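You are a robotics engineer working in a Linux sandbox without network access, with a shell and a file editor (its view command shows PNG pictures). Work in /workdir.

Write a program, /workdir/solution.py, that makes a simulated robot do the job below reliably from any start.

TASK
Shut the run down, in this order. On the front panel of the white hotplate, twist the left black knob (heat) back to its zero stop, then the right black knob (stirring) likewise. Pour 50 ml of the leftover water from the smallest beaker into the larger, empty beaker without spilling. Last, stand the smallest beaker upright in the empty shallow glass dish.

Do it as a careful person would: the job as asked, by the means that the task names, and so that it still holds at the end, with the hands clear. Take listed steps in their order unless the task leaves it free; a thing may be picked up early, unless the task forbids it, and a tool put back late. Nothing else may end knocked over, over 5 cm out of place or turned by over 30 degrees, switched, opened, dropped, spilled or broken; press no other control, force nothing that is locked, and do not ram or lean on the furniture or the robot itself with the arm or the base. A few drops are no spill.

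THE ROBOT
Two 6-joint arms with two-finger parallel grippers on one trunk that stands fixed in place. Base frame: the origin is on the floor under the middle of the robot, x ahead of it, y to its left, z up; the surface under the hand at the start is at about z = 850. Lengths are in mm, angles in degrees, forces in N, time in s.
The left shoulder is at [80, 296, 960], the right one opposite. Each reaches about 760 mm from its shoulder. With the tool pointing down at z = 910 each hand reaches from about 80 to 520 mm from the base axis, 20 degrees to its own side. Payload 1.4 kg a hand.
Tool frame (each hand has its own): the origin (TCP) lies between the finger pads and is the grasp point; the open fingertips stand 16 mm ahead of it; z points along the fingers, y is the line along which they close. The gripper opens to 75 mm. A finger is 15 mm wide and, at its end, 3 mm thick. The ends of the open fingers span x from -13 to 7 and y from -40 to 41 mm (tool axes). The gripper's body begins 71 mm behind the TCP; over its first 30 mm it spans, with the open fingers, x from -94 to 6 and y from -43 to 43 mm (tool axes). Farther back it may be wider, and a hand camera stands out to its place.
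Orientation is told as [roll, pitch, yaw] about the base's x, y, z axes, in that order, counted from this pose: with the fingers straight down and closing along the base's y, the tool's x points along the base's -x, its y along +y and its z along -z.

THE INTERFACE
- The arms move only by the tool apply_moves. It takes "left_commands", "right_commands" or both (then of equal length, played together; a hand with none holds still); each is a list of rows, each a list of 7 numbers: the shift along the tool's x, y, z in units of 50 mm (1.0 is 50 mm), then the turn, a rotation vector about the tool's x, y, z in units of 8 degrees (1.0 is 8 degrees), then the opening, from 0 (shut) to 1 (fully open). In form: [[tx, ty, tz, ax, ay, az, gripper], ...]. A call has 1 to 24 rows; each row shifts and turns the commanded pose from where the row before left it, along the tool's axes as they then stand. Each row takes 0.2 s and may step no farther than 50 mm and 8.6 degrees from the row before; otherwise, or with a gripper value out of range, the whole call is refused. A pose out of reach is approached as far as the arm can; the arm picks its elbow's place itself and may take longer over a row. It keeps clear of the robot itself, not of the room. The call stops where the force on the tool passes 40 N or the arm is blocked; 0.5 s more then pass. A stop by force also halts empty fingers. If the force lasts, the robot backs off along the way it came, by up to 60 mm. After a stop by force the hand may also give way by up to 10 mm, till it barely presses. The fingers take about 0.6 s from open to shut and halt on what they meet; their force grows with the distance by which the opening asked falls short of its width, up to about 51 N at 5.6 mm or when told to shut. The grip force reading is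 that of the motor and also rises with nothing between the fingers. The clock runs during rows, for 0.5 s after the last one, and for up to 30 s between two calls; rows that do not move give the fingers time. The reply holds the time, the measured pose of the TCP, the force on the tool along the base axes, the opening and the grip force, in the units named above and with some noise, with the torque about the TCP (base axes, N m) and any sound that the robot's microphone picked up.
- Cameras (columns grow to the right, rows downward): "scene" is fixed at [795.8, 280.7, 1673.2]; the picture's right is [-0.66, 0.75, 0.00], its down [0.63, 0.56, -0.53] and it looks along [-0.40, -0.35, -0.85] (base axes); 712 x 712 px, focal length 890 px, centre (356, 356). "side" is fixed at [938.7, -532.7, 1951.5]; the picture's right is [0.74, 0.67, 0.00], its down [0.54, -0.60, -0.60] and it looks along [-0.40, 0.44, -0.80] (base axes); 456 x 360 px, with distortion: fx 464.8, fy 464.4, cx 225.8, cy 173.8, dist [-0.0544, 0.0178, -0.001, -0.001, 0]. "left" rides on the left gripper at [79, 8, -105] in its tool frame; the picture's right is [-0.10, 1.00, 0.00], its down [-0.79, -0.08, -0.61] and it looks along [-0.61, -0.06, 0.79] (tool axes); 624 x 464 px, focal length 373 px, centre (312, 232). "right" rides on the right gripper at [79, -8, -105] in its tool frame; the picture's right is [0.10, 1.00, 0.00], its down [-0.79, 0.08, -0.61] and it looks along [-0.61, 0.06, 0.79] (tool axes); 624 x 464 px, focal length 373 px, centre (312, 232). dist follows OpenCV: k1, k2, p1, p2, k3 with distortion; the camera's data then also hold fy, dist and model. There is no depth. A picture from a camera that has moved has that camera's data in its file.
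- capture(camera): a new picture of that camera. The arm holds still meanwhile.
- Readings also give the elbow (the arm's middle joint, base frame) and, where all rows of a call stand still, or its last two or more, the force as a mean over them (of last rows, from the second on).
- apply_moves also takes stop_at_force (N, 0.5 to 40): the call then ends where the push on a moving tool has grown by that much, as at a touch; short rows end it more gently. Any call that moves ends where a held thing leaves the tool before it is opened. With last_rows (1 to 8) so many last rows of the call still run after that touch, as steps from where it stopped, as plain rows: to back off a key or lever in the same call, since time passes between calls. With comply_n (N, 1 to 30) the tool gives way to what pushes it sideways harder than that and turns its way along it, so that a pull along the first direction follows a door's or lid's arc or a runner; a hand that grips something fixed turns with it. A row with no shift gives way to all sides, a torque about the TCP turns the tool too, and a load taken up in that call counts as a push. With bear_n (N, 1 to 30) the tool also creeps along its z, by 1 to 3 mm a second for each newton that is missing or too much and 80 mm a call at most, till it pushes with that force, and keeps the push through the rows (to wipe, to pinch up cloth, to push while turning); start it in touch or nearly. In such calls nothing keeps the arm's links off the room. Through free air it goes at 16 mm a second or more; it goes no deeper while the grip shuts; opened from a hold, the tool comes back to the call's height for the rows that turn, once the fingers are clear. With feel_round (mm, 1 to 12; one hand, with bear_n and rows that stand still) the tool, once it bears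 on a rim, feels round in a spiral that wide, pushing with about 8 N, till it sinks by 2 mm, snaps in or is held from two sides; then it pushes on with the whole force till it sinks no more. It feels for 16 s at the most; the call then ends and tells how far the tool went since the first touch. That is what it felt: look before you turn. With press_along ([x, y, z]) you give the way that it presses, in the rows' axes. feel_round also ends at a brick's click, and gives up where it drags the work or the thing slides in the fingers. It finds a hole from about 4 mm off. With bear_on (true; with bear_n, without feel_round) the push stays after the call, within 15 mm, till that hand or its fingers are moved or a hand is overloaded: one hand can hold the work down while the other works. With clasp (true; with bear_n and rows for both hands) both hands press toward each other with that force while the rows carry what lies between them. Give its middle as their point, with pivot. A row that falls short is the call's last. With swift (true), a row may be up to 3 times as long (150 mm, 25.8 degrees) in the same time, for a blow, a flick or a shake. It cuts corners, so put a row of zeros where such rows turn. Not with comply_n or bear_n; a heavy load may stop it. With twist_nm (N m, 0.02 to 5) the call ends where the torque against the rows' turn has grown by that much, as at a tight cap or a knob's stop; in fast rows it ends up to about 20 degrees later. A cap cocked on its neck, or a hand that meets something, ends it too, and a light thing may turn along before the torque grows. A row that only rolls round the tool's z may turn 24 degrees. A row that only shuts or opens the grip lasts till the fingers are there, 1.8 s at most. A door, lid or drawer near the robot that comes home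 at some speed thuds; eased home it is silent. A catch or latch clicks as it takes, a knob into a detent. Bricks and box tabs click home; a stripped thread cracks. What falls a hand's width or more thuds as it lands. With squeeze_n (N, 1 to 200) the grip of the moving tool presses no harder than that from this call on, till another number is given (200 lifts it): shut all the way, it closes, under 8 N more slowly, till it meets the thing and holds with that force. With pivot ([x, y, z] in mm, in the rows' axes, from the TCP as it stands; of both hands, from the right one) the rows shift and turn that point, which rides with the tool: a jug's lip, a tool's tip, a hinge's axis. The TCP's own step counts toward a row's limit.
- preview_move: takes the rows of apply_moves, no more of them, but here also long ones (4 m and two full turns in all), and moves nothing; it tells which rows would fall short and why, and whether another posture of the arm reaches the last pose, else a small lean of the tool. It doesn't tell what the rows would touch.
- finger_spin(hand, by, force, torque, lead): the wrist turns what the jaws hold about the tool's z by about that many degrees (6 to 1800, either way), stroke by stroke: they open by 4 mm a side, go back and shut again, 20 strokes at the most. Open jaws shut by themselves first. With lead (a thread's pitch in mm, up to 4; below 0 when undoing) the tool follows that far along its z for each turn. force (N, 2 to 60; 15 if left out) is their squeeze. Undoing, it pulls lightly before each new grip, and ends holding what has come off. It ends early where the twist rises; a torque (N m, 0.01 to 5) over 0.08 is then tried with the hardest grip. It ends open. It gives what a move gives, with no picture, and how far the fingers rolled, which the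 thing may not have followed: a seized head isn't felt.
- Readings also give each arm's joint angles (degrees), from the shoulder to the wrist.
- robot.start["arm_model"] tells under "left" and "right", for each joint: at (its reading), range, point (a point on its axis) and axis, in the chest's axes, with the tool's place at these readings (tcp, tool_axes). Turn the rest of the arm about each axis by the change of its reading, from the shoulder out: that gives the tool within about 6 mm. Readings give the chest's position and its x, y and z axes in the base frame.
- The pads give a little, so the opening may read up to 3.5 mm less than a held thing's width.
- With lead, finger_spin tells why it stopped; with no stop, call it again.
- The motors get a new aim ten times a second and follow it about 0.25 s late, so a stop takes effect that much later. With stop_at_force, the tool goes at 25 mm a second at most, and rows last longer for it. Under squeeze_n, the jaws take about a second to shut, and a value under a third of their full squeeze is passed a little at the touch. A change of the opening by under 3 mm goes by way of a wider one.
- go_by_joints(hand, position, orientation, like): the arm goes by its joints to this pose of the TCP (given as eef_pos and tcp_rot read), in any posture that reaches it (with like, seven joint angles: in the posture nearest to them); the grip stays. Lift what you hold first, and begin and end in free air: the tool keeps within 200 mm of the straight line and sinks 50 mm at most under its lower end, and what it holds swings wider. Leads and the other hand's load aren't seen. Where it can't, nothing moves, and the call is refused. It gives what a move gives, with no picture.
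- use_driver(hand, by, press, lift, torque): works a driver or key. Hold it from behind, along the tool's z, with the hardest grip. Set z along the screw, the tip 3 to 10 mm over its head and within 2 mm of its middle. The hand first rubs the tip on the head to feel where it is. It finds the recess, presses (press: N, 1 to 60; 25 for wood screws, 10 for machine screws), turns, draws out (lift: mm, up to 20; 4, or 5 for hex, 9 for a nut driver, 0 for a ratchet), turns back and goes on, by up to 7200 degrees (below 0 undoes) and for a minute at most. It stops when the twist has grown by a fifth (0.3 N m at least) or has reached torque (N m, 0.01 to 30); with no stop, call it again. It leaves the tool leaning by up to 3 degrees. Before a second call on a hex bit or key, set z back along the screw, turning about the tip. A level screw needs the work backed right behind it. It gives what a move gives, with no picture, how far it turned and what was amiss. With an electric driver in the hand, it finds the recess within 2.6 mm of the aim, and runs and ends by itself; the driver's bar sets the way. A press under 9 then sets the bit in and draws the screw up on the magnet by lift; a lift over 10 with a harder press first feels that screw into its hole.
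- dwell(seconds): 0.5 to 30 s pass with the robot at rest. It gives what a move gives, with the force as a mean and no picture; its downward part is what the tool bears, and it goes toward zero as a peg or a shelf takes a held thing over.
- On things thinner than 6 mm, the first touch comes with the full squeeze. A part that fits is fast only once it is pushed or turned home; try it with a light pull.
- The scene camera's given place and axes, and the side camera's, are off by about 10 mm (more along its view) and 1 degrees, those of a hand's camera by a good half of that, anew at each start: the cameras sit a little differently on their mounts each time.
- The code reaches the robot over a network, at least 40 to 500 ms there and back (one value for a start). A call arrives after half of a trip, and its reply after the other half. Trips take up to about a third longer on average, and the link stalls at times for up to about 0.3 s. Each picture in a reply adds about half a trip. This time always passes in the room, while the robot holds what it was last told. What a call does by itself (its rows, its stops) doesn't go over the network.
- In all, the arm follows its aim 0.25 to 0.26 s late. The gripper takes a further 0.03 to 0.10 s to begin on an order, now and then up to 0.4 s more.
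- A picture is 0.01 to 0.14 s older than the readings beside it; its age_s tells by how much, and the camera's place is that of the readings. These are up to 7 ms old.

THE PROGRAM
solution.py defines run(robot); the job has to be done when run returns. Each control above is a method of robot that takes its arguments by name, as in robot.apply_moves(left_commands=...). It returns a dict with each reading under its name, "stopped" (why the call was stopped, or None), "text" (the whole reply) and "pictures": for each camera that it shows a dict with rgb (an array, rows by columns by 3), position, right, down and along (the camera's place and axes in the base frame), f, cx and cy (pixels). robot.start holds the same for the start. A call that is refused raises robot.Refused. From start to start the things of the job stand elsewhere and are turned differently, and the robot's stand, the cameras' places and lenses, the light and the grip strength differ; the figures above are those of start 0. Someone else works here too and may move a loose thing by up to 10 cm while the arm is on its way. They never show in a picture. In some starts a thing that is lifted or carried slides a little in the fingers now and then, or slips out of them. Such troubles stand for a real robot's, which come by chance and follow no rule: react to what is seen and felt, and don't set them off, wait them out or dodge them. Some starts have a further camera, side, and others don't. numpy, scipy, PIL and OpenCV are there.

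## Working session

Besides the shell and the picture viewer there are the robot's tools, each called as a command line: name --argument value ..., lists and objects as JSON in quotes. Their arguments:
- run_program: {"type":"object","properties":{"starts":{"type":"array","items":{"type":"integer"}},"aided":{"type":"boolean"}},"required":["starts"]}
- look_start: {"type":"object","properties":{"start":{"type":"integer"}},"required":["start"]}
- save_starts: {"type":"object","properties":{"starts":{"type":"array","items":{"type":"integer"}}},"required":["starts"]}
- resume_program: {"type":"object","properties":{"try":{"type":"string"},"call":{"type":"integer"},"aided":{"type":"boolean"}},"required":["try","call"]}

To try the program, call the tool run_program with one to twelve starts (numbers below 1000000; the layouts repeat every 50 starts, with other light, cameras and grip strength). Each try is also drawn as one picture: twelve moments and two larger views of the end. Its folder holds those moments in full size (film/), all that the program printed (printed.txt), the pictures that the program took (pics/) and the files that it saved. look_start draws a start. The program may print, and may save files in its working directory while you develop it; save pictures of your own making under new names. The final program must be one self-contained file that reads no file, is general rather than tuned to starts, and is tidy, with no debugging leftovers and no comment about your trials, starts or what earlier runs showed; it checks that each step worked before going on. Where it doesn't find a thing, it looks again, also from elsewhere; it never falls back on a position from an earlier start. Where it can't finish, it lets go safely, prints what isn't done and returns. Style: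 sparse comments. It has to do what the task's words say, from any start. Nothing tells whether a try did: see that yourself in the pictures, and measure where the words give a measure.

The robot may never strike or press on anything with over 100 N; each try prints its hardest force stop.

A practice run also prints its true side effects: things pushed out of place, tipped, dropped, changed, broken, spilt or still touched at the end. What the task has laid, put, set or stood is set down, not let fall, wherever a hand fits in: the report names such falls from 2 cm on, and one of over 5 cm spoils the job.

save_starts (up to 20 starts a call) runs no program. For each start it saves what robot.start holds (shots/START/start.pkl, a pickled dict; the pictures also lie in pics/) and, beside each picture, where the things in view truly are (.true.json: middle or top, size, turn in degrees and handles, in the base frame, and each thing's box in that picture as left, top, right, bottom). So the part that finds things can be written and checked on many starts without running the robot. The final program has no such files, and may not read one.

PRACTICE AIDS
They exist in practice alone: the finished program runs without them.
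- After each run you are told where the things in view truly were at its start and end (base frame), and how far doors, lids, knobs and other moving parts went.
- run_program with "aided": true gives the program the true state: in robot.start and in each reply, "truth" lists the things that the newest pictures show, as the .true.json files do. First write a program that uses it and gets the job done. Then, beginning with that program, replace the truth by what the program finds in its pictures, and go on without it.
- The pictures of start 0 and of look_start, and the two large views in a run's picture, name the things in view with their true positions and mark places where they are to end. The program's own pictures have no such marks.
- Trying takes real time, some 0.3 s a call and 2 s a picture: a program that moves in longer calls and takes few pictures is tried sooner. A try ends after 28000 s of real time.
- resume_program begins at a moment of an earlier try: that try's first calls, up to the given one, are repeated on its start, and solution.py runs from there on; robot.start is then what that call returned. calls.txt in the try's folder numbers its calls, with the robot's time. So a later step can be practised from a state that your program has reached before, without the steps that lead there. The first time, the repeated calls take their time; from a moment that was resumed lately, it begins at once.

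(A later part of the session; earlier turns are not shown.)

```bash
cd /workdir && cat build.sh && wc -l src/*.py solution.py && cat src/a_base.py src/b_view.py src/c_hand.py
```

```text
#!/bin/bash
# usage: build.sh [dev files...]   (no args: the clean program)
cd /workdir
if [ $# -eq 0 ]; then cat src/*.py | grep -v '^ *note(' | grep -v '# dbg$' > solution.py; else cat src/*.py > solution.py; fi
for f in "$@"; do cat dev/$f.py >> solution.py; done
python -m py_compile solution.py
   145 src/a_base.py
   133 src/b_view.py
   224 src/c_hand.py
   233 src/d_sight.py
   104 src/e_room.py
   172 src/f_job.py
    88 src/g_knob.py
   233 src/h_beaker.py
    47 src/i_run.py
  1477 solution.py
  2856 total
"""Turn both hotplate knobs to zero, pour 50 ml into the larger beaker, stand the small beaker in the dish.

Units are mm and degrees. The joint readings are a few degrees off, so each hand finds its true pose from the
hole lattice of the table top, and everything is planned in the frame of that lattice.
"""
import copy

import cv2
import numpy as np
from scipy.optimize import least_squares
from scipy.sparse import coo_matrix
from scipy.sparse.csgraph import dijkstra
from scipy.spatial.transform import Rotation as Rot

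TABLE = 850.
HOLE_PITCH = 25.
X, Y, UP = np.eye(3)
DOWN_POSE = np.diag([-1., 1., -1.])


class Trouble(Exception):
    """A step cannot be done."""


    """Something has changed, so the step has to start over."""


def best(options):
    return max(options, key=lambda option: option[0])


def unit(v):
    v = np.asarray(v, float)
    return v / np.maximum(np.linalg.norm(v, axis=-1, keepdims=True), 1e-9)


def norm(v):
    return np.linalg.norm(v, axis=-1)


def spin(vector):
    vector = np.asarray(vector, float)
    return Rot.from_rotvec(vector.reshape(-1, 3), degrees=True).as_matrix().reshape(vector.shape + (3,))


def turn(axis, angle):
    return spin(unit(axis) * np.asarray(angle, float)[..., None])


def rotvec(R):
    return Rot.from_matrix(R).as_rotvec(degrees=True)


def aim(heading, dip):
    """Tool axes with the fingers closing level; a dip of 90 is straight down."""
    return turn(UP, heading) @ turn(Y, np.asarray(dip) - 90.) @ DOWN_POSE


def bearing(v):
    return np.degrees(np.arctan2(v[..., 1], v[..., 0]))


def toward(heading):
    return turn(UP, heading) @ X


def wrap(angle):
    return (angle + 180) % 360 - 180


def mesh(*axes):
    return np.stack(np.meshgrid(*axes, indexing='ij'), -1).reshape(-1, len(axes)).astype(float)


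def span(limit, step):
    return np.arange(-(limit // step), limit // step + 1) * step


def place(p, R, points):
    """Points given in the frames (p, R), as seen from outside."""
    return p[..., None, :] + points @ np.swapaxes(R, -1, -2)


def between(a, b, s):
    """Poses at the shares s of the way from pose a to pose b."""
    s = np.asarray(s, float)[:, None]
    return a[0] + (b[0] - a[0]) * s, spin(rotvec(b[1] @ a[1].T) * s) @ a[1]


class Kinematics:
    """Closed-form model of a yaw, three-pitch, yaw, roll arm."""

    def __init__(self, model, chest):
        used = [i for i, axis in enumerate(model['axis']) if np.any(axis)]
        self.at = np.array(model['at'])[used]
        self.range = np.array(model['range'])[used]
        self.axis = A = unit(np.array(model['axis'])[used])
        self.point = P = np.array(model['point'])[used] + chest
        self.tcp = np.array(model['tcp']) + chest
        self.R = Rot.from_matrix(np.array(model['tool_axes']).T).as_matrix()
        wrist = P[5] + np.linalg.lstsq(np.c_[A[4], -A[5]], P[5] - P[4], rcond=None)[0][1] * A[5]
        self.wrist = self.R.T @ (wrist - self.tcp)
        self.foot = P[0] * [1, 1, 0]
        chain = np.array([P[1], P[2], P[3], wrist]) - self.foot
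        flat = np.c_[chain @ np.cross(A[1], UP), chain[:, 2]]
        self.shoulder = flat[0]
        self.link = norm(np.diff(flat, axis=0))
        self.sign = np.sign([A[0, 2], 1, 1, 1, A[4] @ self.R[:, 0], A[5] @ self.R[:, 2]])
        self.zero = np.zeros(6)
        self.zero = self.at - self.solve(self.tcp, self.R)[0]

    def forward(self, q):
        """Tool pose, and each joint's axis and a point on it."""
        R, t, axes, points = np.eye(3), np.zeros(3), [], []
        for axis, point, S in zip(self.axis, self.point, turn(self.axis, q - self.at)):
            axes.append(R @ axis)
            points.append(R @ point + t)
            R, t = R @ S, R @ (point - S @ point) + t
        return R @ self.tcp + t, R @ self.R, np.array(axes), np.array(points)

    def solve(self, p, R):
        """Joint angles, the margin to the limits of the reach, and the places of elbow, forearm end and wrist."""
        wrist = p + R @ self.wrist
        out = unit((wrist - self.foot) * [1, 1, 0])
        side = np.cross(UP, out)
        z = R[..., 2]
        lean = np.sum(z * side, -1)
        way = unit(z - lean[..., None] * side)
        knuckle = wrist - self.link[2] * way
        origin = self.foot + out * self.shoulder[0] + UP * self.shoulder[1]
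        r, h = np.sum((knuckle - origin) * out, -1), (knuckle - origin)[..., 2]
        a, b = self.link[:2]
        reach = np.hypot(r, h)
        bend = np.arccos(np.clip((reach ** 2 - a * a - b * b) / (2 * a * b), -1, 1))
        upper = np.arctan2(r, h) - np.arctan2(b * np.sin(bend), a + b * np.cos(bend))
        hand = np.arctan2(np.sum(way * out, -1), way[..., 2]) % (2 * np.pi)
        x0 = np.cross(side, way)
        roll = np.arctan2(np.sum(np.cross(x0, R[..., 0]) * z, -1), np.sum(x0 * R[..., 0], -1))
        angles = [np.arctan2(out[..., 1], out[..., 0]), upper, bend, hand - upper - bend,
                  -np.arcsin(np.clip(lean, -1, 1)), roll]
        q = np.degrees(np.stack(angles, -1)) * self.sign + self.zero
        margin = np.minimum(np.minimum(q - self.range[:, 0], self.range[:, 1] - q).min(-1), (a + b - reach) / 2)
        elbow = origin + a * (np.sin(upper)[..., None] * out + np.cos(upper)[..., None] * UP)
        return q, margin, np.stack([elbow, knuckle, wrist], -2)


def sample(image, uv):
    flat = np.clip(uv, -1e4, 1e4).astype(np.float32).reshape(-1, 2)
    padded = np.zeros(((len(flat) // 4096 + 1) * 4096, 2), np.float32)
    padded[:len(flat)] = flat
    out = cv2.remap(image, padded.reshape(-1, 4096, 2), None, cv2.INTER_LINEAR)
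    return out.reshape((-1,) + image.shape[2:])[:len(flat)].reshape(uv.shape[:-1] + image.shape[2:])


def blur(image, sigma):
    return cv2.GaussianBlur(image, (0, 0), sigma)


class View:
    """A camera's picture; C is the camera's place and M holds its axes as columns."""

    def __init__(self, picture):
        self.rgb = picture['rgb']
        self.gray = cv2.cvtColor(self.rgb, cv2.COLOR_RGB2GRAY).astype(np.float32)
        self.log = np.log(self.gray + 10)
        self.C = np.array(picture['position'], float)
        self.M = Rot.from_matrix(np.array([picture[k] for k in ('right', 'down', 'along')], float).T).as_matrix()
        self.f = picture['f']
        self.centre = np.array([picture['cx'], picture['cy']]) - 0.5
        self.free = np.ones_like(self.gray)
        self.fields = {}

    def project(self, points, camera=None):
        C, M = camera or (self.C, self.M)
        local = (points - C) @ M
        return local[..., :2] / np.maximum(local[..., 2:], 1e-3) * self.f + self.centre

    def rays(self, uv):
        return np.c_[(uv - self.centre) / self.f, np.ones(len(uv))]

    def hide(self, points):
        hull = cv2.convexHull(np.clip(self.project(points), -5e3, 5e3).astype(np.int32))
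        cv2.fillConvexPoly(self.free, hull, 0.)
        cv2.polylines(self.free, [hull], True, 0., 7)

    def hide_balls(self, centres, radii):
        for uv, size in zip(self.project(centres), radii * self.f / norm(centres - self.C)):
            cv2.circle(self.free, np.clip(uv, -5e3, 5e3).astype(int).tolist(), int(size), 0., -1)

    def find_holes(self, reach=420):
        """Pixels of the dark round holes in the table top."""
        xs, ys = (self.C[i] + span(reach, 1.) for i in (0, 1))
        uv = self.project(np.stack(np.broadcast_arrays(xs[:, None], ys, TABLE), -1))
        seen = cv2.erode(sample(self.free, uv), np.ones((9, 9)), borderValue=0) > 0.99
        top = sample(self.log, uv)
        smooth = blur(top, 1.3)
        closed = cv2.morphologyEx(smooth, cv2.MORPH_CLOSE, cv2.getStructuringElement(cv2.MORPH_ELLIPSE, (13, 13)))
        spot = blur(top, 4.5) - blur(top, 1.8)
        i, j = np.nonzero(seen & (spot == cv2.dilate(spot, np.ones((15, 15)))) & (closed - smooth > 0.1) & (spot > 0.03))
        x = xs[i] + peak_shift(spot[i - 1, j], spot[i, j], spot[i + 1, j])
        y = ys[j] + peak_shift(spot[i, j - 1], spot[i, j], spot[i, j + 1])
        return self.project(np.c_[x, y, np.full(len(x), TABLE)])

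    def fit_lattice(self):
        """Camera pose and covariance that put the holes on a lattice through the origin, or None."""
        rays = self.rays(self.find_holes())
        if len(rays) < 10:
            return None

        def to_table(x):
            C, M = self.C + x[3:], spin(np.degrees(x[:3])) @ self.M
            way = rays @ M.T
            return C, M, way * ((TABLE - C[2]) / np.minimum(way[:, 2:], -0.02))

        first = (self.C + to_table(np.zeros(6))[2])[:, :2]
        gaps = norm(first[:, None] - first) / HOLE_PITCH
        regular = (abs(gaps - 1) < 0.2).sum(1) - 2 * ((gaps < 0.7).sum(1) - 1)
        prior = np.diag(np.r_[np.radians([4, 4, 4]), 100, 100, 12] ** -2.)
        best_score, found = 9, None
        for seed in np.argsort(norm(first - self.C[:2]) / 150 - np.minimum(regular, 4))[:6]:
            start = np.r_[0, 0, 0, off_lattice(first[seed]), 0]
            x, used = start.copy(), np.arange(len(rays)) == seed
            for step in range(14):
                C, M, way = to_table(x)
                miss = off_lattice(C[:2] + way[:, :2])
                slide = np.concatenate([np.tile(np.eye(2), (len(way), 1, 1)), (-way[:, :2] / way[:, 2:])[..., None]], 2)
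                J = np.concatenate([slide @ np.cross(way[:, None], np.eye(3)), slide], 2)
                along = way[:, :2] / way[:, 2:]
                size = 0.3 ** 2 + (0.8 * norm(way) / self.f) ** 2
                noise = size[:, None, None] * (np.eye(2) + along[:, :, None] * along[:, None])
                JW = J[used].transpose(0, 2, 1) @ np.linalg.inv(noise[used])
                cov = np.linalg.inv(prior + (JW @ J[used]).sum(0))
                change = cov @ (np.einsum('nij,nj->i', JW, miss[used]) - prior @ (x - start))
                x += change
                miss -= J @ change
                S = J @ cov @ J.transpose(0, 2, 1) + noise
                chi = np.einsum('ni,nij,nj->n', miss, np.linalg.inv(S), miss)
                spread = np.sqrt(S[:, 0, 0] + S[:, 1, 1])
                used = (chi < 7) & (spread < max(4.5, np.sort(spread)[4] * (step < 2)))
            score = np.sum(used * (1 - chi / 7))
            if score > best_score:
                best_score, found = score, to_table(x)[:2] + (cov,)
        self.lattice_score = best_score  # dbg
        return found


def off_lattice(xy):
    return np.round(xy / HOLE_PITCH) * HOLE_PITCH - xy


def peak_shift(before, top, after):
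    return 0.5 * (before - after) / np.minimum(before - 2 * top + after, -1e-9)


def fit_outline(views, outline, x, spread):
    """Least-squares x for outline(view, x), which gives pixels on an edge and normals to its brighter side.

    Also returns the share of the points that lie on an edge in the end.
    """
    for reach in (6, 3, 2):
        edges, steps, count = [], span(reach, 0.25)[:, None], 0
        for view in views:
            uv, normal = outline(view, x)
            smooth = blur(view.gray, 0.8)
            rise = np.subtract(*(sample(smooth, uv[:, None] + normal[:, None] * (steps + d)) for d in (0.5, -0.5)))
            top = rise.argmax(1)
            good = (rise.max(1) > 5) & (top > 0) & (top < len(steps) - 1) & (sample(view.free, uv) > 0.99)
            edges.append((view, good, uv + normal * steps[top], normal))
            count += len(uv)

        def misfit(x):
            misses = [np.sum((outline(view, x)[0] - uv) * normal, 1)[good] / 0.4 for view, good, uv, normal in edges]
            return np.concatenate(misses + [x / spread])

        fit = least_squares(misfit, x, loss='cauchy')
        x = fit.x
    return x, np.sum(abs(fit.fun[:-len(x)]) < 2) / count


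OPEN = 75.
# Slices of a finger: tool z, least tool x, thickness. The greatest x is 6 throughout.
FINGER = np.array([[16.4, -3, 2.7], [8, -11, 4], [0.4, -18, 5.2], [-13, -30, 7.5], [-27, -42, 13], [-42, -55, 20],
                   [-57, -69, 26], [-71, -81, 27]])
FINGER_OUTER_EDGE = np.array([[5.8, 2.7, 14.3], [5.9, 7.5, -13.2], [6.3, 25.7, -57.2]])
FINGER_INNER_EDGE = np.array([[-2.7, 0.1, 16.4], [-17.6, 0.1, 0.4], [-41.7, 1.7, -26.8]])
PALM = mesh(np.linspace(-94, 6, 5), np.linspace(-50, 50, 5), [-71, -101])
JOINT_FRICTION = np.array([0.18, 0.42, 0.38, 0.33, 0.3, 0.25])
JOINT_SAG = np.array([0, 1.3, 1.0, 5.5, 5.5, 5.5])    # degrees per N m


def finger_slices(width, side):
    return [mesh(np.linspace(x, 6, 2 + int(-x / 16)), side * (width / 2 + np.array([0, s])), [z]) for z, x, s in FINGER]


def finger_outline(width):
    """Points on the fingers' edges as the camera sees them, their tangents, and the side on which the air is."""
    s = np.linspace(0.08, 0.92, 12)[:, None]
    parts = [((a + (b - a) * s + Y * width / 2) * [1, side, 1], unit(b - a) * [1, side, 1] + 0 * s, side * out + 0 * s)
             for side in (1, -1) for edge, out in ((FINGER_OUTER_EDGE, 1), (FINGER_INNER_EDGE, -1))
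             for a, b in zip(edge, edge[1:])]
    return [np.concatenate(column) for column in zip(*parts)]


class Hand:
    """One arm: its true pose from readings and pictures, and moves that make up for its soft joints."""

    def __init__(self, robot, name, lattice):
        start = robot.start
        self.robot, self.name, self.lattice = robot, name, lattice
        self.kin = Kinematics(start['arm_model'][name], np.array(start['chest position']))
        self.side = np.sign(self.kin.foot[1])
        self.error = np.zeros(9)    # six joint offsets and a shift of the base
        self.cov = np.diag(np.array([0.6, 0.6, 0.7, 2.5, 2.2, 2.5, 5, 5, 5]) ** 2)
        self.bias, self.way = np.zeros(6), np.zeros(6)
        self.grip, self.weight, self.held, self.snug = 1., 0., None, OPEN
        self.read(start)
        self.sent, self.goal = self.reading, self.q
        view, (p, R) = View(start['pictures'][name]), self.reading
        self.mount = self.given_mount = R.T @ (view.C - p), R.T @ view.M

    def read(self, reply):
        R = Rot.from_euler('xyz', reply[self.name + '_tcp_rot'], degrees=True).as_matrix() @ DOWN_POSE
        self.reading = np.array(reply[self.name + '_eef_pos'], float), R
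        self.q = self.kin.solve(*self.reading)[0]
        self.width = reply[self.name + '_width']
        self.snug = min(self.snug, self.width)
        self.force = np.array(reply[self.name + '_force'])  # dbg

    @property
    def wedged(self):
        """Whether the beaker's flared rim has slid in between the fingers and pushed them apart."""
        return self.held and self.width > self.snug + 0.6

    @property
    def pose(self):
        p, R = self.kin.forward(self.q + self.error[:6])[:2]
        return p + self.error[6:], R

    @property
    def camera(self):
        p, R = self.pose
        return p + R @ self.mount[0], R @ self.mount[1]

    def solve(self, p, R):
        """Readings that give these true poses, their margin to the limits, and the places of the joints."""
        q, margin, joints = self.kin.solve(p - self.error[6:], R)
        q = q - self.error[:6]
        spare = np.minimum(q - self.kin.range[:, 0], self.kin.range[:, 1] - q).min(-1)
        return q, np.minimum(margin, spare), joints + self.error[6:]

    def sag(self, q):
        p, _, axes, points = self.kin.forward(q)
        return JOINT_SAG * np.sum(axes * np.cross(p - points, UP), -1) * self.weight / 1000

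    def send(self, poses, **options):
        """Play commanded poses as rows. False if the arm was stopped or fell short."""
        for first in range(0, len(poses), 24):
            rows = []
            for p, R in poses[first:first + 24]:
                p0, R0 = self.sent
                rows.append(np.r_[R0.T @ (p - p0) / 50, rotvec(R0.T @ R) / 8, self.grip].tolist())
                self.sent = p, R
            reply = self.robot.apply_moves(**{self.name + '_commands': rows}, **options)
            self.read(reply)
            if reply['stopped'] or 'out of reach' in reply['text']:
                self.sent, self.goal = self.reading, self.q
                return False
        return True

    def follow(self, P, R, learn=0.4, **options):
        """Go through true poses, one a row, leading each joint by its friction and sag."""
        poses, last, anchor = [], self.sent, self.q
        for q in self.solve(P, R)[0]:
            moving = abs(q - anchor) > 0.08
            self.way = np.where(moving, np.sign(q - anchor), self.way)
            anchor = np.where(moving, q, anchor)
            command = q + self.bias + self.sag(q) + JOINT_FRICTION * self.way
            pose = self.kin.forward(np.clip(command, self.kin.range[:, 0] + 0.7, self.kin.range[:, 1] - 0.7))[:2]
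            parts = 1 + int(max(norm(pose[0] - last[0]) / 45, norm(rotvec(last[1].T @ pose[1])) / 8))
            poses += zip(*between(last, pose, np.arange(1, parts + 1) / parts))
            last, self.goal = pose, q
        arrived = self.send(poses, **options)
        if arrived:
            self.bias = np.clip(self.bias + learn * np.clip(self.goal - self.q, -1, 1), -2, 2)
        return arrived

    def glide(self, P, R, speed=150., rate=30., **options):
        """Go along a path of true poses with a soft start and end."""
        p0, R0 = self.pose
        P, R = np.r_[[p0], P], np.r_[[R0], R]
        turns = rotvec(R[1:] @ R[:-1].transpose(0, 2, 1))
        swing = abs(np.diff(self.solve(P, R)[0], axis=0)).max(1)
        cost = np.max([norm(np.diff(P, axis=0)) / speed, norm(turns) / rate, swing / (1.5 * rate)], 0) + 1e-6
        clock = np.r_[0, np.cumsum(cost)]
        pace = np.ones(int(clock[-1] / 0.2) + 3)
        pace = np.minimum(pace, np.minimum(np.cumsum(pace), np.cumsum(pace)[::-1]) / 3)
        at = np.interp(np.cumsum(pace) / pace.sum() * clock[-1], clock, np.arange(len(P)))
        i = np.minimum(at.astype(int), len(turns) - 1)
        s = (at - i)[:, None]
        return self.follow(P[i] + (P[i + 1] - P[i]) * s, spin(turns[i] * s) @ R[i], **options)

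    def line(self, p, R, **options):
        return self.glide(*between(self.pose, (p, R), np.linspace(0, 1, 9)[1:]), **options)

    def settle(self, p, R, within=2., tries=2):
        for _ in range(tries):
            now = self.pose
            if norm(now[0] - p) < within and norm(rotvec(now[1].T @ R)) < 0.6 * within:
                break
            if not self.follow(np.array([p] * 2), np.array([R] * 2), learn=0.5):
                return False
        return True

    def jaws(self, width, squeeze=200):
        self.grip = width / OPEN
        self.send([self.sent] * (3 if width else 6), squeeze_n=squeeze)
        self.snug = self.width

    def wait(self, seconds):
        self.read(self.robot.dwell(seconds=seconds))

    def capture(self):
        """A picture taken once the arm has come to rest."""
        for _ in range(3):
            view, (p, R) = View(self.robot.capture(camera=self.name)['pictures'][self.name]), self.reading
            note('rest', norm(view.C - p - R @ self.given_mount[0]))
            if norm(view.C - p - R @ self.given_mount[0]) < 1.5:
                break
            self.wait(0.5)
        view.width = self.width
        return view

    def look(self):
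        """Take a picture, and correct the pose by the holes in it."""
        view = self.capture()
        view.C, view.M = self.mount
        view.in_hand = copy.deepcopy(view)
        view.hide(PALM)
        for side in (1, -1):
            slices = finger_slices(self.width, side)
            for a, b in zip(slices, slices[1:]):
                view.hide(np.r_[a, b])
        if self.held:
            view.hide(self.held.wall())
        view.C, view.M = self.camera
        self.loosen(1)
        fit = view.fit_lattice()
        view.sure = fit is not None and self.correct(*fit)
        if fit and not view.sure and np.trace(fit[2][:3, :3]) < np.radians(0.25) ** 2:
            self.loosen(7)    # a sharp fit outweighs the readings
            view.sure = self.correct(*fit)
        (view.C, view.M), view.tool = self.camera, self.pose
        return view

    def loosen(self, amount):
        self.cov += np.diag((amount * np.array([0.1, 0.12, 0.12, 0.2, 0.2, 0.2, 0.4, 0.4, 0.4])) ** 2)

    def correct(self, C, M, cov):
        """Kalman step. Tilt and height go first, as they tell which lattice cell the camera is over."""
        _, _, axes, points = self.kin.forward(self.q + self.error[:6])
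        C0, M0 = self.camera
        H = np.zeros((6, 9))
        H[:3, :6] = np.radians(axes.T)
        H[3:, :6] = np.radians(np.cross(axes, C0 - self.error[6:] - points).T)
        H[3:, 6:] = np.eye(3)
        S = H @ self.cov @ H.T + cov + np.diag([0.001 ** 2] * 3 + [0.3 ** 2] * 3)
        miss = np.r_[np.radians(rotvec(M @ M0.T)), C - C0]
        known = [0, 1, 2, 5]
        expected = S[3:5, known] @ np.linalg.solve(S[np.ix_(known, known)], miss[known])
        origin = self.lattice.get('origin', expected - miss[3:5])
        miss[3:5] = expected - off_lattice(miss[3:5] + origin - expected)
        if miss @ np.linalg.solve(S, miss) > 60:
            self.loosen(3)
            return False
        self.lattice['origin'] = origin
        gain = self.cov @ H.T @ np.linalg.inv(S)
        self.error = self.error + gain @ miss
        self.cov = self.cov - gain @ S @ gain.T
        return True

    def find_mount(self, views):
        """Fit the camera's true place on the hand to the outline of the dark fingers in these pictures."""
        def camera(x):
            return self.given_mount[0] + x[:3], spin(x[3:]) @ self.given_mount[1]

        def outline(view, x):
            P, T, out = finger_outline(view.width)
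            uv = view.project(P, camera(x))
            normal = unit(view.project(P + T, camera(x)) - uv)[:, ::-1] * [1, -1]
            return uv, normal * np.sign(normal[:, :1]) * out

        shifts = mesh(span(14, 1.), span(14, 1.), span(32, 2.)) @ self.given_mount[1].T
        score = 0
        for view in views:
            P, _, out = finger_outline(view.width)
            slope = cv2.Sobel(blur(view.log, 2), cv2.CV_32F, 1, 0)
            score += np.clip(sample(slope, view.project(P - shifts[:, None], self.given_mount)), -0.5, 0.5) @ out[:, 0]
        x, share = fit_outline(views, outline, np.r_[shifts[np.argmax(score)], 0, 0, 0], [20, 20, 20, 0.4, 0.4, 0.4])
        self.mount = camera(x)
        self.mount_fit = share  # dbg
        return share > 0.5
```

```bash
cd /workdir && cat src/d_sight.py src/e_room.py
```

```text
class Glass:
    """A round vessel: the radii of its wall, rim and base as they show in a picture, its height and its rim's depth."""

    def __init__(self, name, wall, rim, base, height, bead):
        self.name, self.wall, self.rim, self.base, self.height, self.bead = name, wall, rim, base, height, bead

    def outline(self, foot, axes, eye, grown=0.):
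        """Points and tangents of each part as seen from the eye: near and far rim, near base, and tall sides."""
        local = ((eye - foot)[..., None, :] @ axes) * [1, 1, 0]
        near, side = unit(local), np.cross(UP, unit(local))
        steps = np.arange(18)[:, None]
        angle = np.radians(steps * 10 - 85)
        out, along = near * np.cos(angle) + side * np.sin(angle), side * np.cos(angle) - near * np.sin(angle)
        top = UP * (self.height - self.bead * (steps % 2) + grown / 2)
        parts = [(sign * out * (self.rim + grown) + top, along) for sign in (1, -1)]
        parts.append((out * (self.base + grown) + UP * (1.9 - grown / 2), along))
        if self.height > self.wall:
            share = np.minimum(self.wall / norm(local), 0.99)[..., None]
            for sign in (1, -1):
                edge = (near * share + sign * side * np.sqrt(1 - share ** 2)) * (self.wall + grown)
                parts.append((edge + UP * self.height * (0.06 + steps * 0.047), UP + 0 * out))
        P, T = (np.concatenate(column, -2) for column in zip(*parts))
        return place(foot, axes, P), T @ np.swapaxes(axes, -1, -2)

    def evidence(self, view, sigma, foot, axes, grown=0.):
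        """For each part, how well the picture's edges follow it and how much of it is in view."""
        found = agreement(view, edge_field(view, sigma), *self.outline(foot, axes, view.C, grown))
        return np.reshape(found, (2, len(foot), -1, 18)).mean(-1)


SMALL = Glass('small beaker', 24.6, 28.2, 23.6, 71., 2.)
LARGE = Glass('larger beaker', 33.6, 37.3, 32., 96., 2.6)
DISH = Glass('dish', 43.4, 43.4, 43., 13.8, 0.)
GLASSES = LARGE, SMALL, DISH


def edge_field(view, sigma):
    """Direction of the edges as a doubled angle, of length near 1 where they stand out of the grain."""
    if sigma not in view.fields:
        smooth = blur(np.sqrt(view.gray + 4), 0.8)
        gx, gy = cv2.Scharr(smooth, -1, 1, 0), cv2.Scharr(smooth, -1, 0, 1)
        xx, xy, yy = (blur(a, sigma) for a in (gx * gx, gx * gy, gy * gy))
        strength = xx + yy + 4 * np.percentile((xx + yy)[view.free > 0], 25)
        view.fields[sigma] = np.dstack([(yy - xx) / strength, -2 * xy / strength, 1 + 0 * xy]) * view.free[..., None]
    return view.fields[sigma]


def agreement(view, field, P, T):
    """How well the picture's edges run along the tangents T at the points P, and whether these are in view."""
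    uv = view.project(P)
    u, v = np.moveaxis(unit(view.project(P + T) - uv), -1, 0)
    found = sample(field, uv)
    return found[..., 0] * (u * u - v * v) + found[..., 1] * 2 * u * v, found[..., 2]


def verdict(fit, known):
    """Agreement over the parts, in which a part that is missing weighs the most."""
    share = np.clip(fit / (known + 0.1), -0.1, 1)
    return (np.sum(np.sqrt(share + 0.1) * known, -1) / (known.sum(-1) + 0.1)) ** 2 - 0.1


def glass_score(views, glass, spots, sigma, grown=0., floor=0.):
    """Agreement with the glass standing at each of the spots, and the number of whole views behind it."""
    feet = np.c_[spots, np.full(len(spots), TABLE + floor)]
    total = np.zeros((2, len(feet), 5 if glass.height > glass.wall else 3))
    for view in views:
        near = np.flatnonzero((abs(view.project(feet + UP * glass.height / 2) - view.centre) < view.centre + 60).all(1))
        for first in range(0, len(near), 3000):
            part = near[first:first + 3000]
            total[:, part] += glass.evidence(view, sigma, feet[part], np.eye(3), grown)
    return verdict(*total), total[1].mean(-1)


def match_glass(views, glass, spots, floor=0., least=0.):
    """The best place for the glass near these spots, how far it stands out of its surroundings, and how much is seen."""
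    def scores(spots, sigma, grown=0.):
        score, seen = glass_score(views, glass, spots, sigma, grown, floor)
        return np.where(seen >= least, score, -0.1), seen

    def contrast(spots, sigma):
        score, seen = scores(spots, sigma)
        return score - np.maximum(scores(spots, sigma, 8.)[0], 0), score, seen

    spots = spots[np.argsort(-scores(spots, 1.8)[0])[:600]]
    spots = spots[np.argmax(contrast(spots, 1.8)[0])] + mesh(span(4, 0.5), span(4, 0.5))
    fit, score, seen = contrast(spots, 1.)
    top = np.argmax(score)
    return spots[top], fit[top], seen[top]


BORE, FLOOR, BRIM = 23., 2., 66.    # the small beaker's inner radius, the height of its floor, and its depth
HANG = 75.    # how far its foot is under the TCP when it has slid to the fingertips
ML_PER_MM = np.pi * BORE ** 2 / 1000


def brim_volume(tilt):
    """What the small beaker holds at this tilt, away from its spout."""
    x = np.linspace(-1, 1, 101)
    depth = np.maximum(BRIM - BORE * (1 - x) * np.tan(np.radians(tilt))[..., None], 0)
    return ML_PER_MM * np.average(depth, -1, np.sqrt(1 - x * x))


def brim_tilt(volume):
    return np.interp(-volume, -brim_volume(np.arange(88.)), np.arange(88.))


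class Hold:
    """The small beaker in the fingers: the tool's dip and roll that have it upright, and its foot from the TCP then."""

    def __init__(self, dip, foot=(6, 0, -40), roll=0.):
        self.dip, self.roll, self.offset = dip, roll, np.array(foot, float)
        self.axes = np.swapaxes(turn(X, roll) @ aim(0, dip), -1, -2)
        self.foot = (self.axes @ self.offset[..., None])[..., 0]
        self.by_rim = self.offset[..., 2] < -52

    def wall(self, sliding=False):
        """Points on the beaker; if it is sliding, wherever it can get to before it drops."""
        lowest = min(-HANG - self.offset[2], 0) if sliding else 0
        rings = toward(np.arange(0, 360, 30.))[:, None] * 27 + np.linspace(lowest, SMALL.height, 6)[:, None] * UP
        return place(self.foot, self.axes, rings.reshape(-1, 3))

    def stream_gap(self, way):
        """How far ahead of the finger's edge the water leaves the rim when poured this way."""
        edge = (FINGER_INNER_EDGE - self.foot) @ self.axes
        return SMALL.wall * np.cos(np.radians(way)) - np.interp(SMALL.height, edge[:, 2], edge[:, 0])

    def tool(self, foot, axes):
        """Tool poses that give the beaker this foot and these axes."""
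        R = axes @ self.axes.T
        return foot - R @ self.foot, R

    def search(self, view, doubt, *stages):
        """The hold that fits best, and how well. Each stage tries changes of dip, roll and foot, and keeps so many."""
        now = np.r_[self.dip, self.roll, self.offset]
        tries = now[None]
        for sigma, keep, *changes in stages:
            tries = (tries[:, None] + mesh(*changes)).reshape(-1, 5)
            holds = Hold(tries[:, 0], tries[:, 2:], tries[:, 1])
            score = verdict(*SMALL.evidence(view, sigma, holds.foot, holds.axes))
            score -= doubt * norm((tries - now) / [10, 5, 4, 3, 100]) ** 2
            tries = tries[np.argsort(-score)[:keep]]
        return Hold(tries[0, 0], tries[0, 2:], tries[0, 1]), score.max()

    def refit(self, view, felt):
        """The hold that the picture shows, and whether the beaker has slid, as the fingers may have felt."""
        same, fit = self.search(view, 0, (1., 1, [0], [0], span(3, 0.5), span(1, 0.5), span(1.5, 0.3)))
        Hold.last_fit = fit  # dbg
        if felt or fit < 0.4:
            drops = -np.arange(34, HANG + 4, 1.5) - self.offset[2]
            other, better = self.search(view, 0.035, (1.8, 100, span(18, 3.), span(6, 2.), span(8, 2.), [0], drops),
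                                        (1., 20, span(2, 2.), *[span(1, 1.)] * 3, span(0.7, 0.7)),
                                        (1., 1, *[span(1, 1.)] * 3, *[span(0.4, 0.4)] * 2))
            note('refit', same, fit, other, better)
            if felt or better > fit + 0.17:
                return other, True
        return same if fit > 0.2 else self, False

    def level_scores(self, view, levels):
        """Agreement with the near and far edge of the water's surface at each of these heights over the foot."""
        angle = np.r_[span(70, 5.), span(70, 5.) + 180]
        up = self.axes.T @ view.tool[1][2]
        P, T = (ring - UP * (ring @ up / up[2])[:, None] for ring in (toward(angle) * SMALL.base, toward(angle + 90)))
        P = place(self.foot, self.axes, P + levels[:, None, None] * UP)
        return agreement(view.in_hand, edge_field(view.in_hand, 1.), P, T @ self.axes.T)[0].mean(1)


KNOB_HEIGHT = 19.
KNOB_SIDE = {'heat': 23., 'stirring': -23.}
KNOB_ZERO = 140.    # the pointer's angle at the stop, anticlockwise from straight up


def rectangle(low, high, half):
    """Points round a rectangle on the panel, and the way outward at each."""
    long, short = mesh([low, high], np.linspace(2 - half, half - 2, 12), [0]), mesh(np.arange(low + 2, high, 3.), [-half, half], [0])
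    return np.r_[long, short], np.r_[np.repeat([-X, X], 12, 0), np.sign(short) * Y]


class Panel:
    """The hotplate's sloping panel. Its origin lies between the knobs; its axes are up the slope, left and outward."""
    HEIGHT, SLOPE = TABLE + 65, 35.
    BORDER, WINDOW = rectangle(-18.6, 36.9, 46.8), rectangle(17., 29.8, 32.9)

    def __init__(self, origin, heading):
        self.origin, self.heading = origin, heading
        self.axes = turn(UP, heading) @ turn(Y, -self.SLOPE)

    def pixels(self, view, points):
        return view.project(place(self.origin, self.axes, points))

    def likeness(self, view, width):
        """For many panels at once, how well the picture shows them dark on white and with a red display window."""
        rgb = blur(view.rgb.astype(np.float32), 0.8)
        red = np.clip(5 * (rgb[..., 0] - rgb[..., 1:].max(-1)) / (rgb[..., 0] + 30) - 0.4, 0, 1)
        near = sample(red, self.pixels(view, mesh([23], span(24, 12.), [0]))).mean(1) > 0.3
        panels, score = Panel(self.origin[near], self.heading[near]), np.zeros(len(near))
        for (points, out), layer in ((self.BORDER, -1.5 * blur(view.log, 0.8)), (self.WINDOW, red)):
            layers = np.dstack([layer, view.free])
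            for w in (width / 3, width):
                inner, outer = (sample(layers, panels.pixels(view, points + s * out)) for s in (-w, w))
                score[near] += (np.clip((inner - outer)[..., 0], -0.2, 1) * inner[..., 1] * outer[..., 1]).mean(1) / 4
        return score

    def search(self, views, doubt, *stages):
        """The panel near this one, or None. Each stage gives an edge width and the changes of x, y, z and heading."""
        found = np.r_[self.origin, self.heading]
        for width, *changes in stages:
            tries = found + mesh(*changes)
            score = sum(Panel(tries[:, :3], tries[:, 3]).likeness(view, width) for view in views)
            found = tries[np.argmax(score - doubt * norm(tries[:, :3] - self.origin) ** 2)]
        Panel.last_score = score.max()  # dbg
        return Panel(found[:3], found[3]) if score.max() > 0.25 else None

    @classmethod
    def anywhere(cls, views):
        return cls(np.array([650, 130, cls.HEIGHT]), 0.).search(
            views, 0, (4., span(200, 4.), span(270, 4.), [0], span(24, 12.)), (2., span(6, 1.), span(4, 1.), [0], span(8, 1.)))

    def nearby(self, view):
        return self.search([view], 5e-4, (2.4, *[span(12, 1.5)] * 3, [0]), (1.2, *[span(2, 0.5)] * 3, span(2, 0.5)))

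    def read_knob(self, view, knob):
        """Degrees by which the knob stands off its zero stop, or None if its pointer does not show."""
        tries = mesh(np.arange(-150, 170, 2.), span(3.6, 0.3), span(2, 1.))
        along, across = toward(tries[:, :1]), toward(tries[:, :1] + 90)
        middle = [0, KNOB_SIDE[knob], KNOB_HEIGHT] + along * (5.5 + tries[:, 2:, None]) + across * tries[:, 1:2, None]
        line, layers = middle + along * span(3, 0.5)[:, None], np.dstack([view.log, view.free])
        band = [sample(layers, self.pixels(view, line + across * s)) for s in (-0.5, 0.5, -1.5, 1.5)]
        ridge = (np.minimum(band[0], band[1]) - np.maximum(band[2], band[3]))[..., 0] * band[0][..., 1]
        score = (ridge.mean(1) + np.percentile(ridge, 20, axis=1)) / 2 * (1 - 0.008 * norm(tries[:, 1:]) ** 2)
        Panel.last_ridge = score.max()  # dbg
        return KNOB_ZERO - tries[np.argmax(score), 0] if score.max() > 0.24 else None


PARK = {'left': (np.array([320., 220, 1065]), aim(-10, 36)), 'right': (np.array([320., -300, 1065]), aim(10, 36))}


def solid(*outside):
    """Signed distance to a body, from the distances to the outside of its faces."""
    outside = np.stack(np.broadcast_arrays(*outside), -1)
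    return norm(np.maximum(outside, 0)) + np.minimum(outside.max(-1), 0)


def arm_body(hand, P, R, width, held, sliding=False):
    """Balls for the arm at these poses and for what it holds, and the margin to the limits of the reach."""
    parts = [(np.concatenate(finger_slices(width, 1) + finger_slices(width, -1)), 1), (PALM, 4),
             (mesh([-44], [0], [-125, -160]), 36), (mesh([88], [0], [-117]), 24),
             (np.linspace([0, 0, -138], [70, 0, -122], 4), 10)]
    if held:
        parts.append((held.wall(sliding), 1))
    _, margin, joints = hand.solve(P, R)
    arm = np.array([[1, 0, 0], [0.8, 0.2, 0], [0.6, 0.4, 0], [0.3, 0.7, 0], [0, 1, 0], [0, 0, 1]]) @ joints
    points = np.concatenate([place(P, R, np.concatenate([p for p, _ in parts])), arm], -2)
    return points, np.r_[np.concatenate([np.full(len(p), r) for p, r in parts]), 35, 35, 35, 35, 42, 42], margin


class Room:
    """Where things stand, and ways for a hand between them."""

    def __init__(self, hands):
        self.hands, self.spot, self.panel = hands, {}, None

    def gap(self, points, skip=()):
        height = points[..., 2] - TABLE
        gaps = [np.full(height.shape, 1e3)]
        for glass, spot in self.spot.items():
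            if glass not in skip:
                gaps.append(solid(norm(points[..., :2] - spot) - glass.rim - 2, height - glass.height - 1))
        if self.panel:
            ahead, left, up = np.moveaxis((points - self.panel.origin) @ turn(UP, self.panel.heading), -1, 0)
            gaps.append(solid(40 - ahead, abs(left) - 80))    # the cell and its tubes
            gaps.append(solid(95 - ahead, up + 5))    # the racks
            gaps.append(solid(200 - left, -330 - ahead))    # the hoses by the wall
            if Panel not in skip:
                off_panel = (points - self.panel.origin) @ self.panel.axes[:, 2]
                gaps.append(solid(-27 - ahead, abs(left) - 77, off_panel - KNOB_HEIGHT * (abs(left) < 45)))
        return np.min(gaps, 0)

    def floor(self, glass, spot):
        """The height over the table at which the glass stands at this spot."""
        return 4. if glass is SMALL and DISH in self.spot and norm(spot - self.spot[DISH]) < 30 else 0.

    def space(self, spots, *skip):
        """Free radius round these spots on the table."""
        return self.gap(np.c_[spots, np.full(len(spots), TABLE + 10)], skip)

    def inland(self, spots):
        """How far these spots lie from the table's front and left edges."""
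        ahead, left = (spots - self.panel.origin[:2]).T
        return np.minimum(ahead + 330, 230 - left)

    def clearance(self, hand, P, R, width=None, held=None, skip=(), sliding=False, parked=True):
        """Least gap round hand and arm at these poses, and the margin to the limits of the reach."""
        points, radii, margin = arm_body(hand, P, R, width or hand.width, held, sliding)
        gap = (np.minimum(self.gap(points, skip), points[..., 2] - TABLE + 12) - radii).min(-1)
        for other in self.hands:
            if other is not hand:
                pose = PARK[other.name] if parked else other.pose
                balls = np.r_[other.solve(*pose)[2], place(*pose, np.array([[-30, 0, -60], [60, 0, -120]]))]
                for ball, radius in zip(balls, (60, 55, 55, 85, 50)):
                    gap = np.minimum(gap, (norm(points - ball) - radii).min(-1) - radius)
        return gap, margin

    def route(self, hand, p, R, skip=()):
        """Poses from where the hand is to (p, R): the straight way, lifted or drawn back as needed. Or None."""
        start = hand.pose
        count = int(max(norm(p - start[0]) / 20, norm(rotvec(R @ start[1].T)) / 6)) + 3
        shape = count, 12, 5
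        cells = mesh(*map(np.arange, shape))

        def poses(cells):
            P, turned = between(start, (p, R), cells[:, 0] / (count - 1))
            return P + cells[:, 1:2] * 17 * UP + cells[:, 2:] * 35 * unit((hand.kin.foot - P) * [1, 1, 0]), turned

        P, turned = poses(cells)
        gap, margin = self.clearance(hand, P, turned, held=hand.held, skip=skip, sliding=True, parked=False)
        ends = [0, np.ravel_multi_index((count - 1, 0, 0), shape)]
        free = (gap > min(2, gap[ends].min() - 1)) & (margin > min(1.5, margin[ends].min() - 0.5))
        toll = 1 + 40 * np.maximum(1 - gap / 25, 0) ** 2 + 10 * np.maximum(1 - margin / 6, 0) ** 2 + 100 * np.maximum(6 - gap, 0)
        if hand.held:
            toll += (P[:, 2] - TABLE) / 60
        beside = (cells[:, None] + mesh(*[[-1, 0, 1]] * 3)).astype(int)
        a, k = np.nonzero(((beside >= 0) & (beside < shape)).all(-1) & free[:, None])
        b = np.ravel_multi_index(beside[a, k].T, shape)
        a, b = a[free[b]], b[free[b]]
        length = norm(P[a] - P[b]) + 5 * abs(cells[a, 0] - cells[b, 0])
        graph = coo_matrix((length * (toll[a] + toll[b]) + 1e-3, (a, b)), shape=(len(cells),) * 2)
        before = dijkstra(graph.tocsr(), indices=0, return_predecessors=True)[1]
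        path = ends[1:]
        while path[-1] > 0:
            path.append(before[path[-1]])
        if path[-1] < 0:
            return None
        path = cells[path[::-1]]
        path[1:-1] = (path[:-2] + 2 * path[1:-1] + path[2:]) / 4
        return poses(path[1:])
```

```bash
cd /workdir && cat src/f_job.py src/g_knob.py
```

```text
SURVEY = {'left': [((340, 80, 1060), -12, 62), ((330, 210, 1060), -3, 62), ((430, 150, 1030), -5, 70), ((400, 0, 1040), -32, 66)],
          'right': [((330, -270, 1060), 8, 62), ((350, -100, 1060), 15, 62), ((440, -220, 1030), 10, 70), ((400, -20, 1040), 32, 66)]}
BENCH = mesh(np.arange(290, 770, 3.5), np.arange(-420, 400, 3.5))
SURE = 0.3    # least contrast of a glass that is taken as found


class Bench:
    """Moves the hands about and keeps track of where things are."""

    def __init__(self, robot):
        lattice = {}
        self.hands = [Hand(robot, name, lattice) for name in ('left', 'right')]
        self.robot, self.room = robot, Room(self.hands)
        self.lost, self.marks = True, {}

    def check(self, hand, arrived):
        if hand.held and hand.width < 45:
            hand.held, hand.weight, self.lost = None, 0., True
            raise Again('the beaker slipped out of the fingers')
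        if not arrived:
            self.lost = True
            raise Again(f'the {hand.name} arm was stopped on its way')
        if hand.wedged:
            self.see(hand)

    def travel(self, hand, p, R, skip=()):
        """Go by a free way; where that is lower than the glass, in short legs with a look before each."""
        route = self.room.route(hand, p, R, skip)
        if not route:
            self.lost = True
            raise Again(f'the {hand.name} hand has no free way')
        P, R = route
        points, radii, _ = arm_body(hand, P, R, hand.width, hand.held, sliding=True)
        stops = np.flatnonzero((points[..., 2] - radii).min(-1) < TABLE + LARGE.height + 8)[::7]
        pace = dict(speed=100, rate=25) if hand.held else {}
        for i, leg in enumerate(np.split(np.arange(len(P)), stops)):
            if i:
                self.watch()
            if len(leg):
                self.check(hand, hand.glide(P[leg], R[leg], **pace))

    def creep(self, hand, p, R, speed=50):
        self.watch()
        self.check(hand, hand.line(p, R, speed=speed, rate=20) and hand.settle(p, R))

    def park(self, hand):
        p, R = PARK[hand.name]
        if hand.held:
            R = turn(UP, -10 * hand.side) @ hand.held.axes.T
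        if norm(hand.pose[0] - p) > 20 or norm(rotvec(R @ hand.pose[1].T)) > 8:
            self.travel(hand, p, R)

    def make_way(self, hand):
        for other in self.hands:
            if other is not hand:
                self.park(other)

    def draw_back(self):
        """Lift the hands over the glass and open those that are empty."""
        for hand in self.hands:
            p, R = hand.pose
            height = TABLE + (180 if hand.held else 150)
            if p[2] < height - 10 and (self.lost or not hand.held):
                hand.line(p * [1, 1, 0] + UP * height, R, speed=80)
            if not hand.held and hand.width < OPEN - 5:
                hand.jaws(OPEN)

    def prepare(self):
        """Lift the hands off the table and find where their cameras sit."""
        for hand in self.hands:
            p, R = hand.pose
            hand.line(p * [1, 1, 0] + UP * (TABLE + 135), R)
            views = []
            for heading in (0, -12, -24):
                p, R = PARK[hand.name]
                hand.line(p, turn(UP, heading * hand.side) @ R)
                for width in (30, OPEN):
                    hand.jaws(width)
                    views.append(hand.capture())
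                if hand.find_mount(views):
                    break
            else:
                raise Trouble(f'the {hand.name} camera does not show the fingers')

    def open_spots(self, glass, spots):
        return spots[self.room.space(spots, *([LARGE] if glass is LARGE else [SMALL, DISH])) > 20]

    def survey(self):
        """Find the hotplate and all the glass on the table, from more places if need be."""
        room, views = self.room, {hand: [] for hand in self.hands[::-1] if not hand.held}
        wanted = GLASSES if len(views) == 2 else (LARGE, DISH)
        for first in (0, 2):
            for hand in views:
                self.make_way(hand)
                for p, heading, dip in SURVEY[hand.name][first:first + 2]:
                    self.travel(hand, np.array(p, float), aim(heading, dip))
                    views[hand] += [view for view in [hand.look()] if view.sure]
            if not room.panel:
                self.align(views)
            everything = sum(views.values(), [])
            room.panel = Panel.anywhere(everything) or room.panel
            before, room.spot = room.spot, {}
            for glass in wanted:
                spot, contrast, seen = match_glass(everything, glass, self.open_spots(glass, BENCH), least=0.8)
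                note('survey', glass, spot, contrast, seen)
                if contrast > SURE:
                    room.spot[glass] = spot
            self.lost = not room.panel or len(room.spot) < len(wanted)
            room.spot = {**before, **room.spot}
            if not self.lost:
                return self.watch()
        raise Trouble('not everything could be found')

    def align(self, views):
        """Shift the left hand's frame by whole holes until both hands see the glass in the same places."""
        left, right = self.hands
        for glass in (SMALL, LARGE, DISH):
            (a, fit_a, _), (b, fit_b, _) = (match_glass(views[hand], glass, BENCH, least=0.8) for hand in (right, left))
            note('align', glass, a - b, round(fit_a, 2), round(fit_b, 2))
            if min(fit_a, fit_b) > SURE and norm(a - b) < 40 and norm(off_lattice(a - b)) < 6:
                shift = np.r_[a - b + off_lattice(a - b), 0]
                left.error[6:] += shift
                for view in views[left]:
                    view.C = view.C + shift
                return

    def watch(self):
        """Start over if the scene camera no longer shows a glass where it has shown it."""
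        view = View(self.robot.capture(camera='scene')['pictures']['scene'])
        for hand in self.hands:
            points, radii, _ = arm_body(hand, *hand.pose, hand.width, hand.held)
            view.hide_balls(points, radii + 25)
        note('scene', view, self.room.spot)
        for glass, spot in self.room.spot.items():
            known, shown, usual = self.marks.get(glass, (np.inf, None, None))
            new = norm(spot - known) > 15
            around = spot + mesh(span(36, 2.), span(36, 2.)) if new else shown[None]
            found, contrast, seen = match_glass([view], glass, around, self.room.floor(glass, spot))
            note('watch', glass, new, found - spot, contrast, usual, seen)
            if new and seen > 0.8 and contrast > SURE:
                self.marks[glass] = spot, found, contrast
            elif not new and seen > 0.6 and contrast < usual / 3:
                self.marks[glass], self.lost = (known, shown, -np.inf), True
                raise Again(f'the {glass.name} seems to have been moved')

    def see(self, hand, target=None):
        """Look, update the hold and the target's place, and start over if any glass has been moved."""
        view, room = hand.look(), self.room
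        if hand.held:
            hand.held, slid = hand.held.refit(view.in_hand, hand.wedged)
            note('hold', hand.held, Hold.last_fit, hand, view)
            if slid:
                hand.snug = hand.width
                raise Again('the beaker has slid in the fingers')
        for glass, spot in room.spot.items():
            found, contrast, seen = match_glass([view], glass, spot + mesh(span(6, 2.), span(6, 2.)), room.floor(glass, spot))
            note('track', glass, found, contrast, seen, glass is target)
            if contrast > 0.2 and seen > 0.12:
                room.spot[glass] = found if glass is target else spot
            elif glass is target or (seen > 0.7 and contrast < 0.12):
                around = self.open_spots(glass, spot + mesh(span(120, 2.5), span(120, 2.5)))
                found, contrast, seen = match_glass([view], glass, around, least=0.6)
                note('search', glass, found, contrast, seen)
                if contrast > 0.35:
                    room.spot[glass] = found
                    raise Again(f'the {glass.name} has been moved')
                if glass is target:
                    self.lost = True
                    raise Again(f'the {glass.name} does not show where it was')
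        return view


class Knobs:
    """Turns the hotplate's knobs to their stops, with a grip so light that it slips there."""

    def __init__(self, bench):
        self.bench, self.room = bench, bench.room

    @staticmethod
    def poses(panel, knob, lean, rolls, out=0.):
        """Tool poses with the fingertips beside the knob, leaning off its axis toward the camera's side."""
        R = panel.axes @ DOWN_POSE @ turn(UP, rolls) @ turn(Y, -lean)
        height = 3.5 + 8.5 * np.sin(np.radians(lean)) + 8.4 * np.cos(np.radians(lean)) + out
        return panel.origin + panel.axes @ [0, KNOB_SIDE[knob], height] - R @ [-2.5, 0, 8], R

    def plan(self, knob, angle):
        """Hand, lean, first roll and length of a stroke toward this angle that is free and in reach."""
        rolls, options = span(110, 5.), []
        for hand in self.bench.hands:
            for lean in np.arange(0, 41, 5.):
                gap, margin = np.min([self.room.clearance(hand, *self.poses(self.room.panel, knob, lean, rolls, out), 40,
                                                          skip=[Panel]) for out in (0, 30)], 0)
                merit = np.minimum(gap, 22) + np.minimum(margin, 14) - 0.3 * lean - 0.06 * abs(rolls)
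                merit[(gap < 7) | (margin < 3)] = -np.inf
                for strokes in range(1, 6):
                    steps = int(np.ceil(angle / strokes / 5))
                    options += [(merit[i - steps:i + 1].min() - 7 * strokes, hand, lean, rolls[i], angle / strokes)
                                for i in range(steps, len(rolls))]
        merit, *stroke = best(options)
        if merit == -np.inf:
            raise Trouble(f'the {knob} knob is out of reach')
        return stroke

    def read(self, knob):
        """The knob's angle off its stop, as seen from in front of the panel."""
        bench, room = self.bench, self.room
        hand = bench.hands[0]
        bench.make_way(hand)
        for off, back, up in ((0, 110, 80), (-25, 110, 100), (10, 80, 110)):
            heading = room.panel.heading + off
            p, R = room.panel.origin - toward(heading) * back + UP * up, aim(heading, 56)
            bench.travel(hand, p - toward(heading) * 2 * max(12 - hand.solve(p, R)[1], 0), R, skip=[Panel])
            view = bench.see(hand)
            panel = room.panel.nearby(view)
            note('panel', panel)
            if not panel:
                bench.lost = True
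                raise Again('the hotplate does not show where it was')
            room.panel = panel
            angle = panel.read_knob(view, knob)
            note('knob', knob, angle)
            if angle is not None:
                return angle
        raise Trouble(f'the pointer of the {knob} knob does not show')

    def stroke(self, knob, hand, lean, roll, length):
        """Grip the knob, turn it toward zero and let go. False if it was not held."""
        bench, panel = self.bench, self.room.panel
        bench.make_way(hand)
        bench.travel(hand, *self.poses(panel, knob, lean, roll, 30), skip=[Panel])
        hand.jaws(40)
        for out in (15, 0):
            found = self.room.panel.nearby(bench.see(hand))
            note('panel', found)
            if not found and out:
                raise Again('the panel does not show from close by')
            panel = found or panel
            bench.creep(hand, *self.poses(panel, knob, lean, roll, out), speed=40)
        hand.jaws(0, 12)
        note('gripped', hand.width)
        rolls = roll - np.linspace(0, length, 25)[1:]
        turned = 16 < hand.width < 28 and hand.glide(*self.poses(panel, knob, lean, rolls), rate=25, learn=0)
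        hand.jaws(40)
        p, R = hand.pose
        hand.line(p + panel.axes[:, 2] * 30, R, speed=50)
        hand.jaws(OPEN)
        return turned

    def zero(self, knob):
        angle = self.read(knob)
        for _ in range(9):
            hand, lean, roll, length = self.plan(knob, max(angle, 5) + 14)
            note('stroke', hand, lean, roll, length)
            past_stop = self.stroke(knob, hand, lean, roll, length) and length > angle + 6
            angle = self.read(knob)
            if past_stop and angle < 7:
                return
        raise Trouble(f'the {knob} knob does not go to its stop')
```

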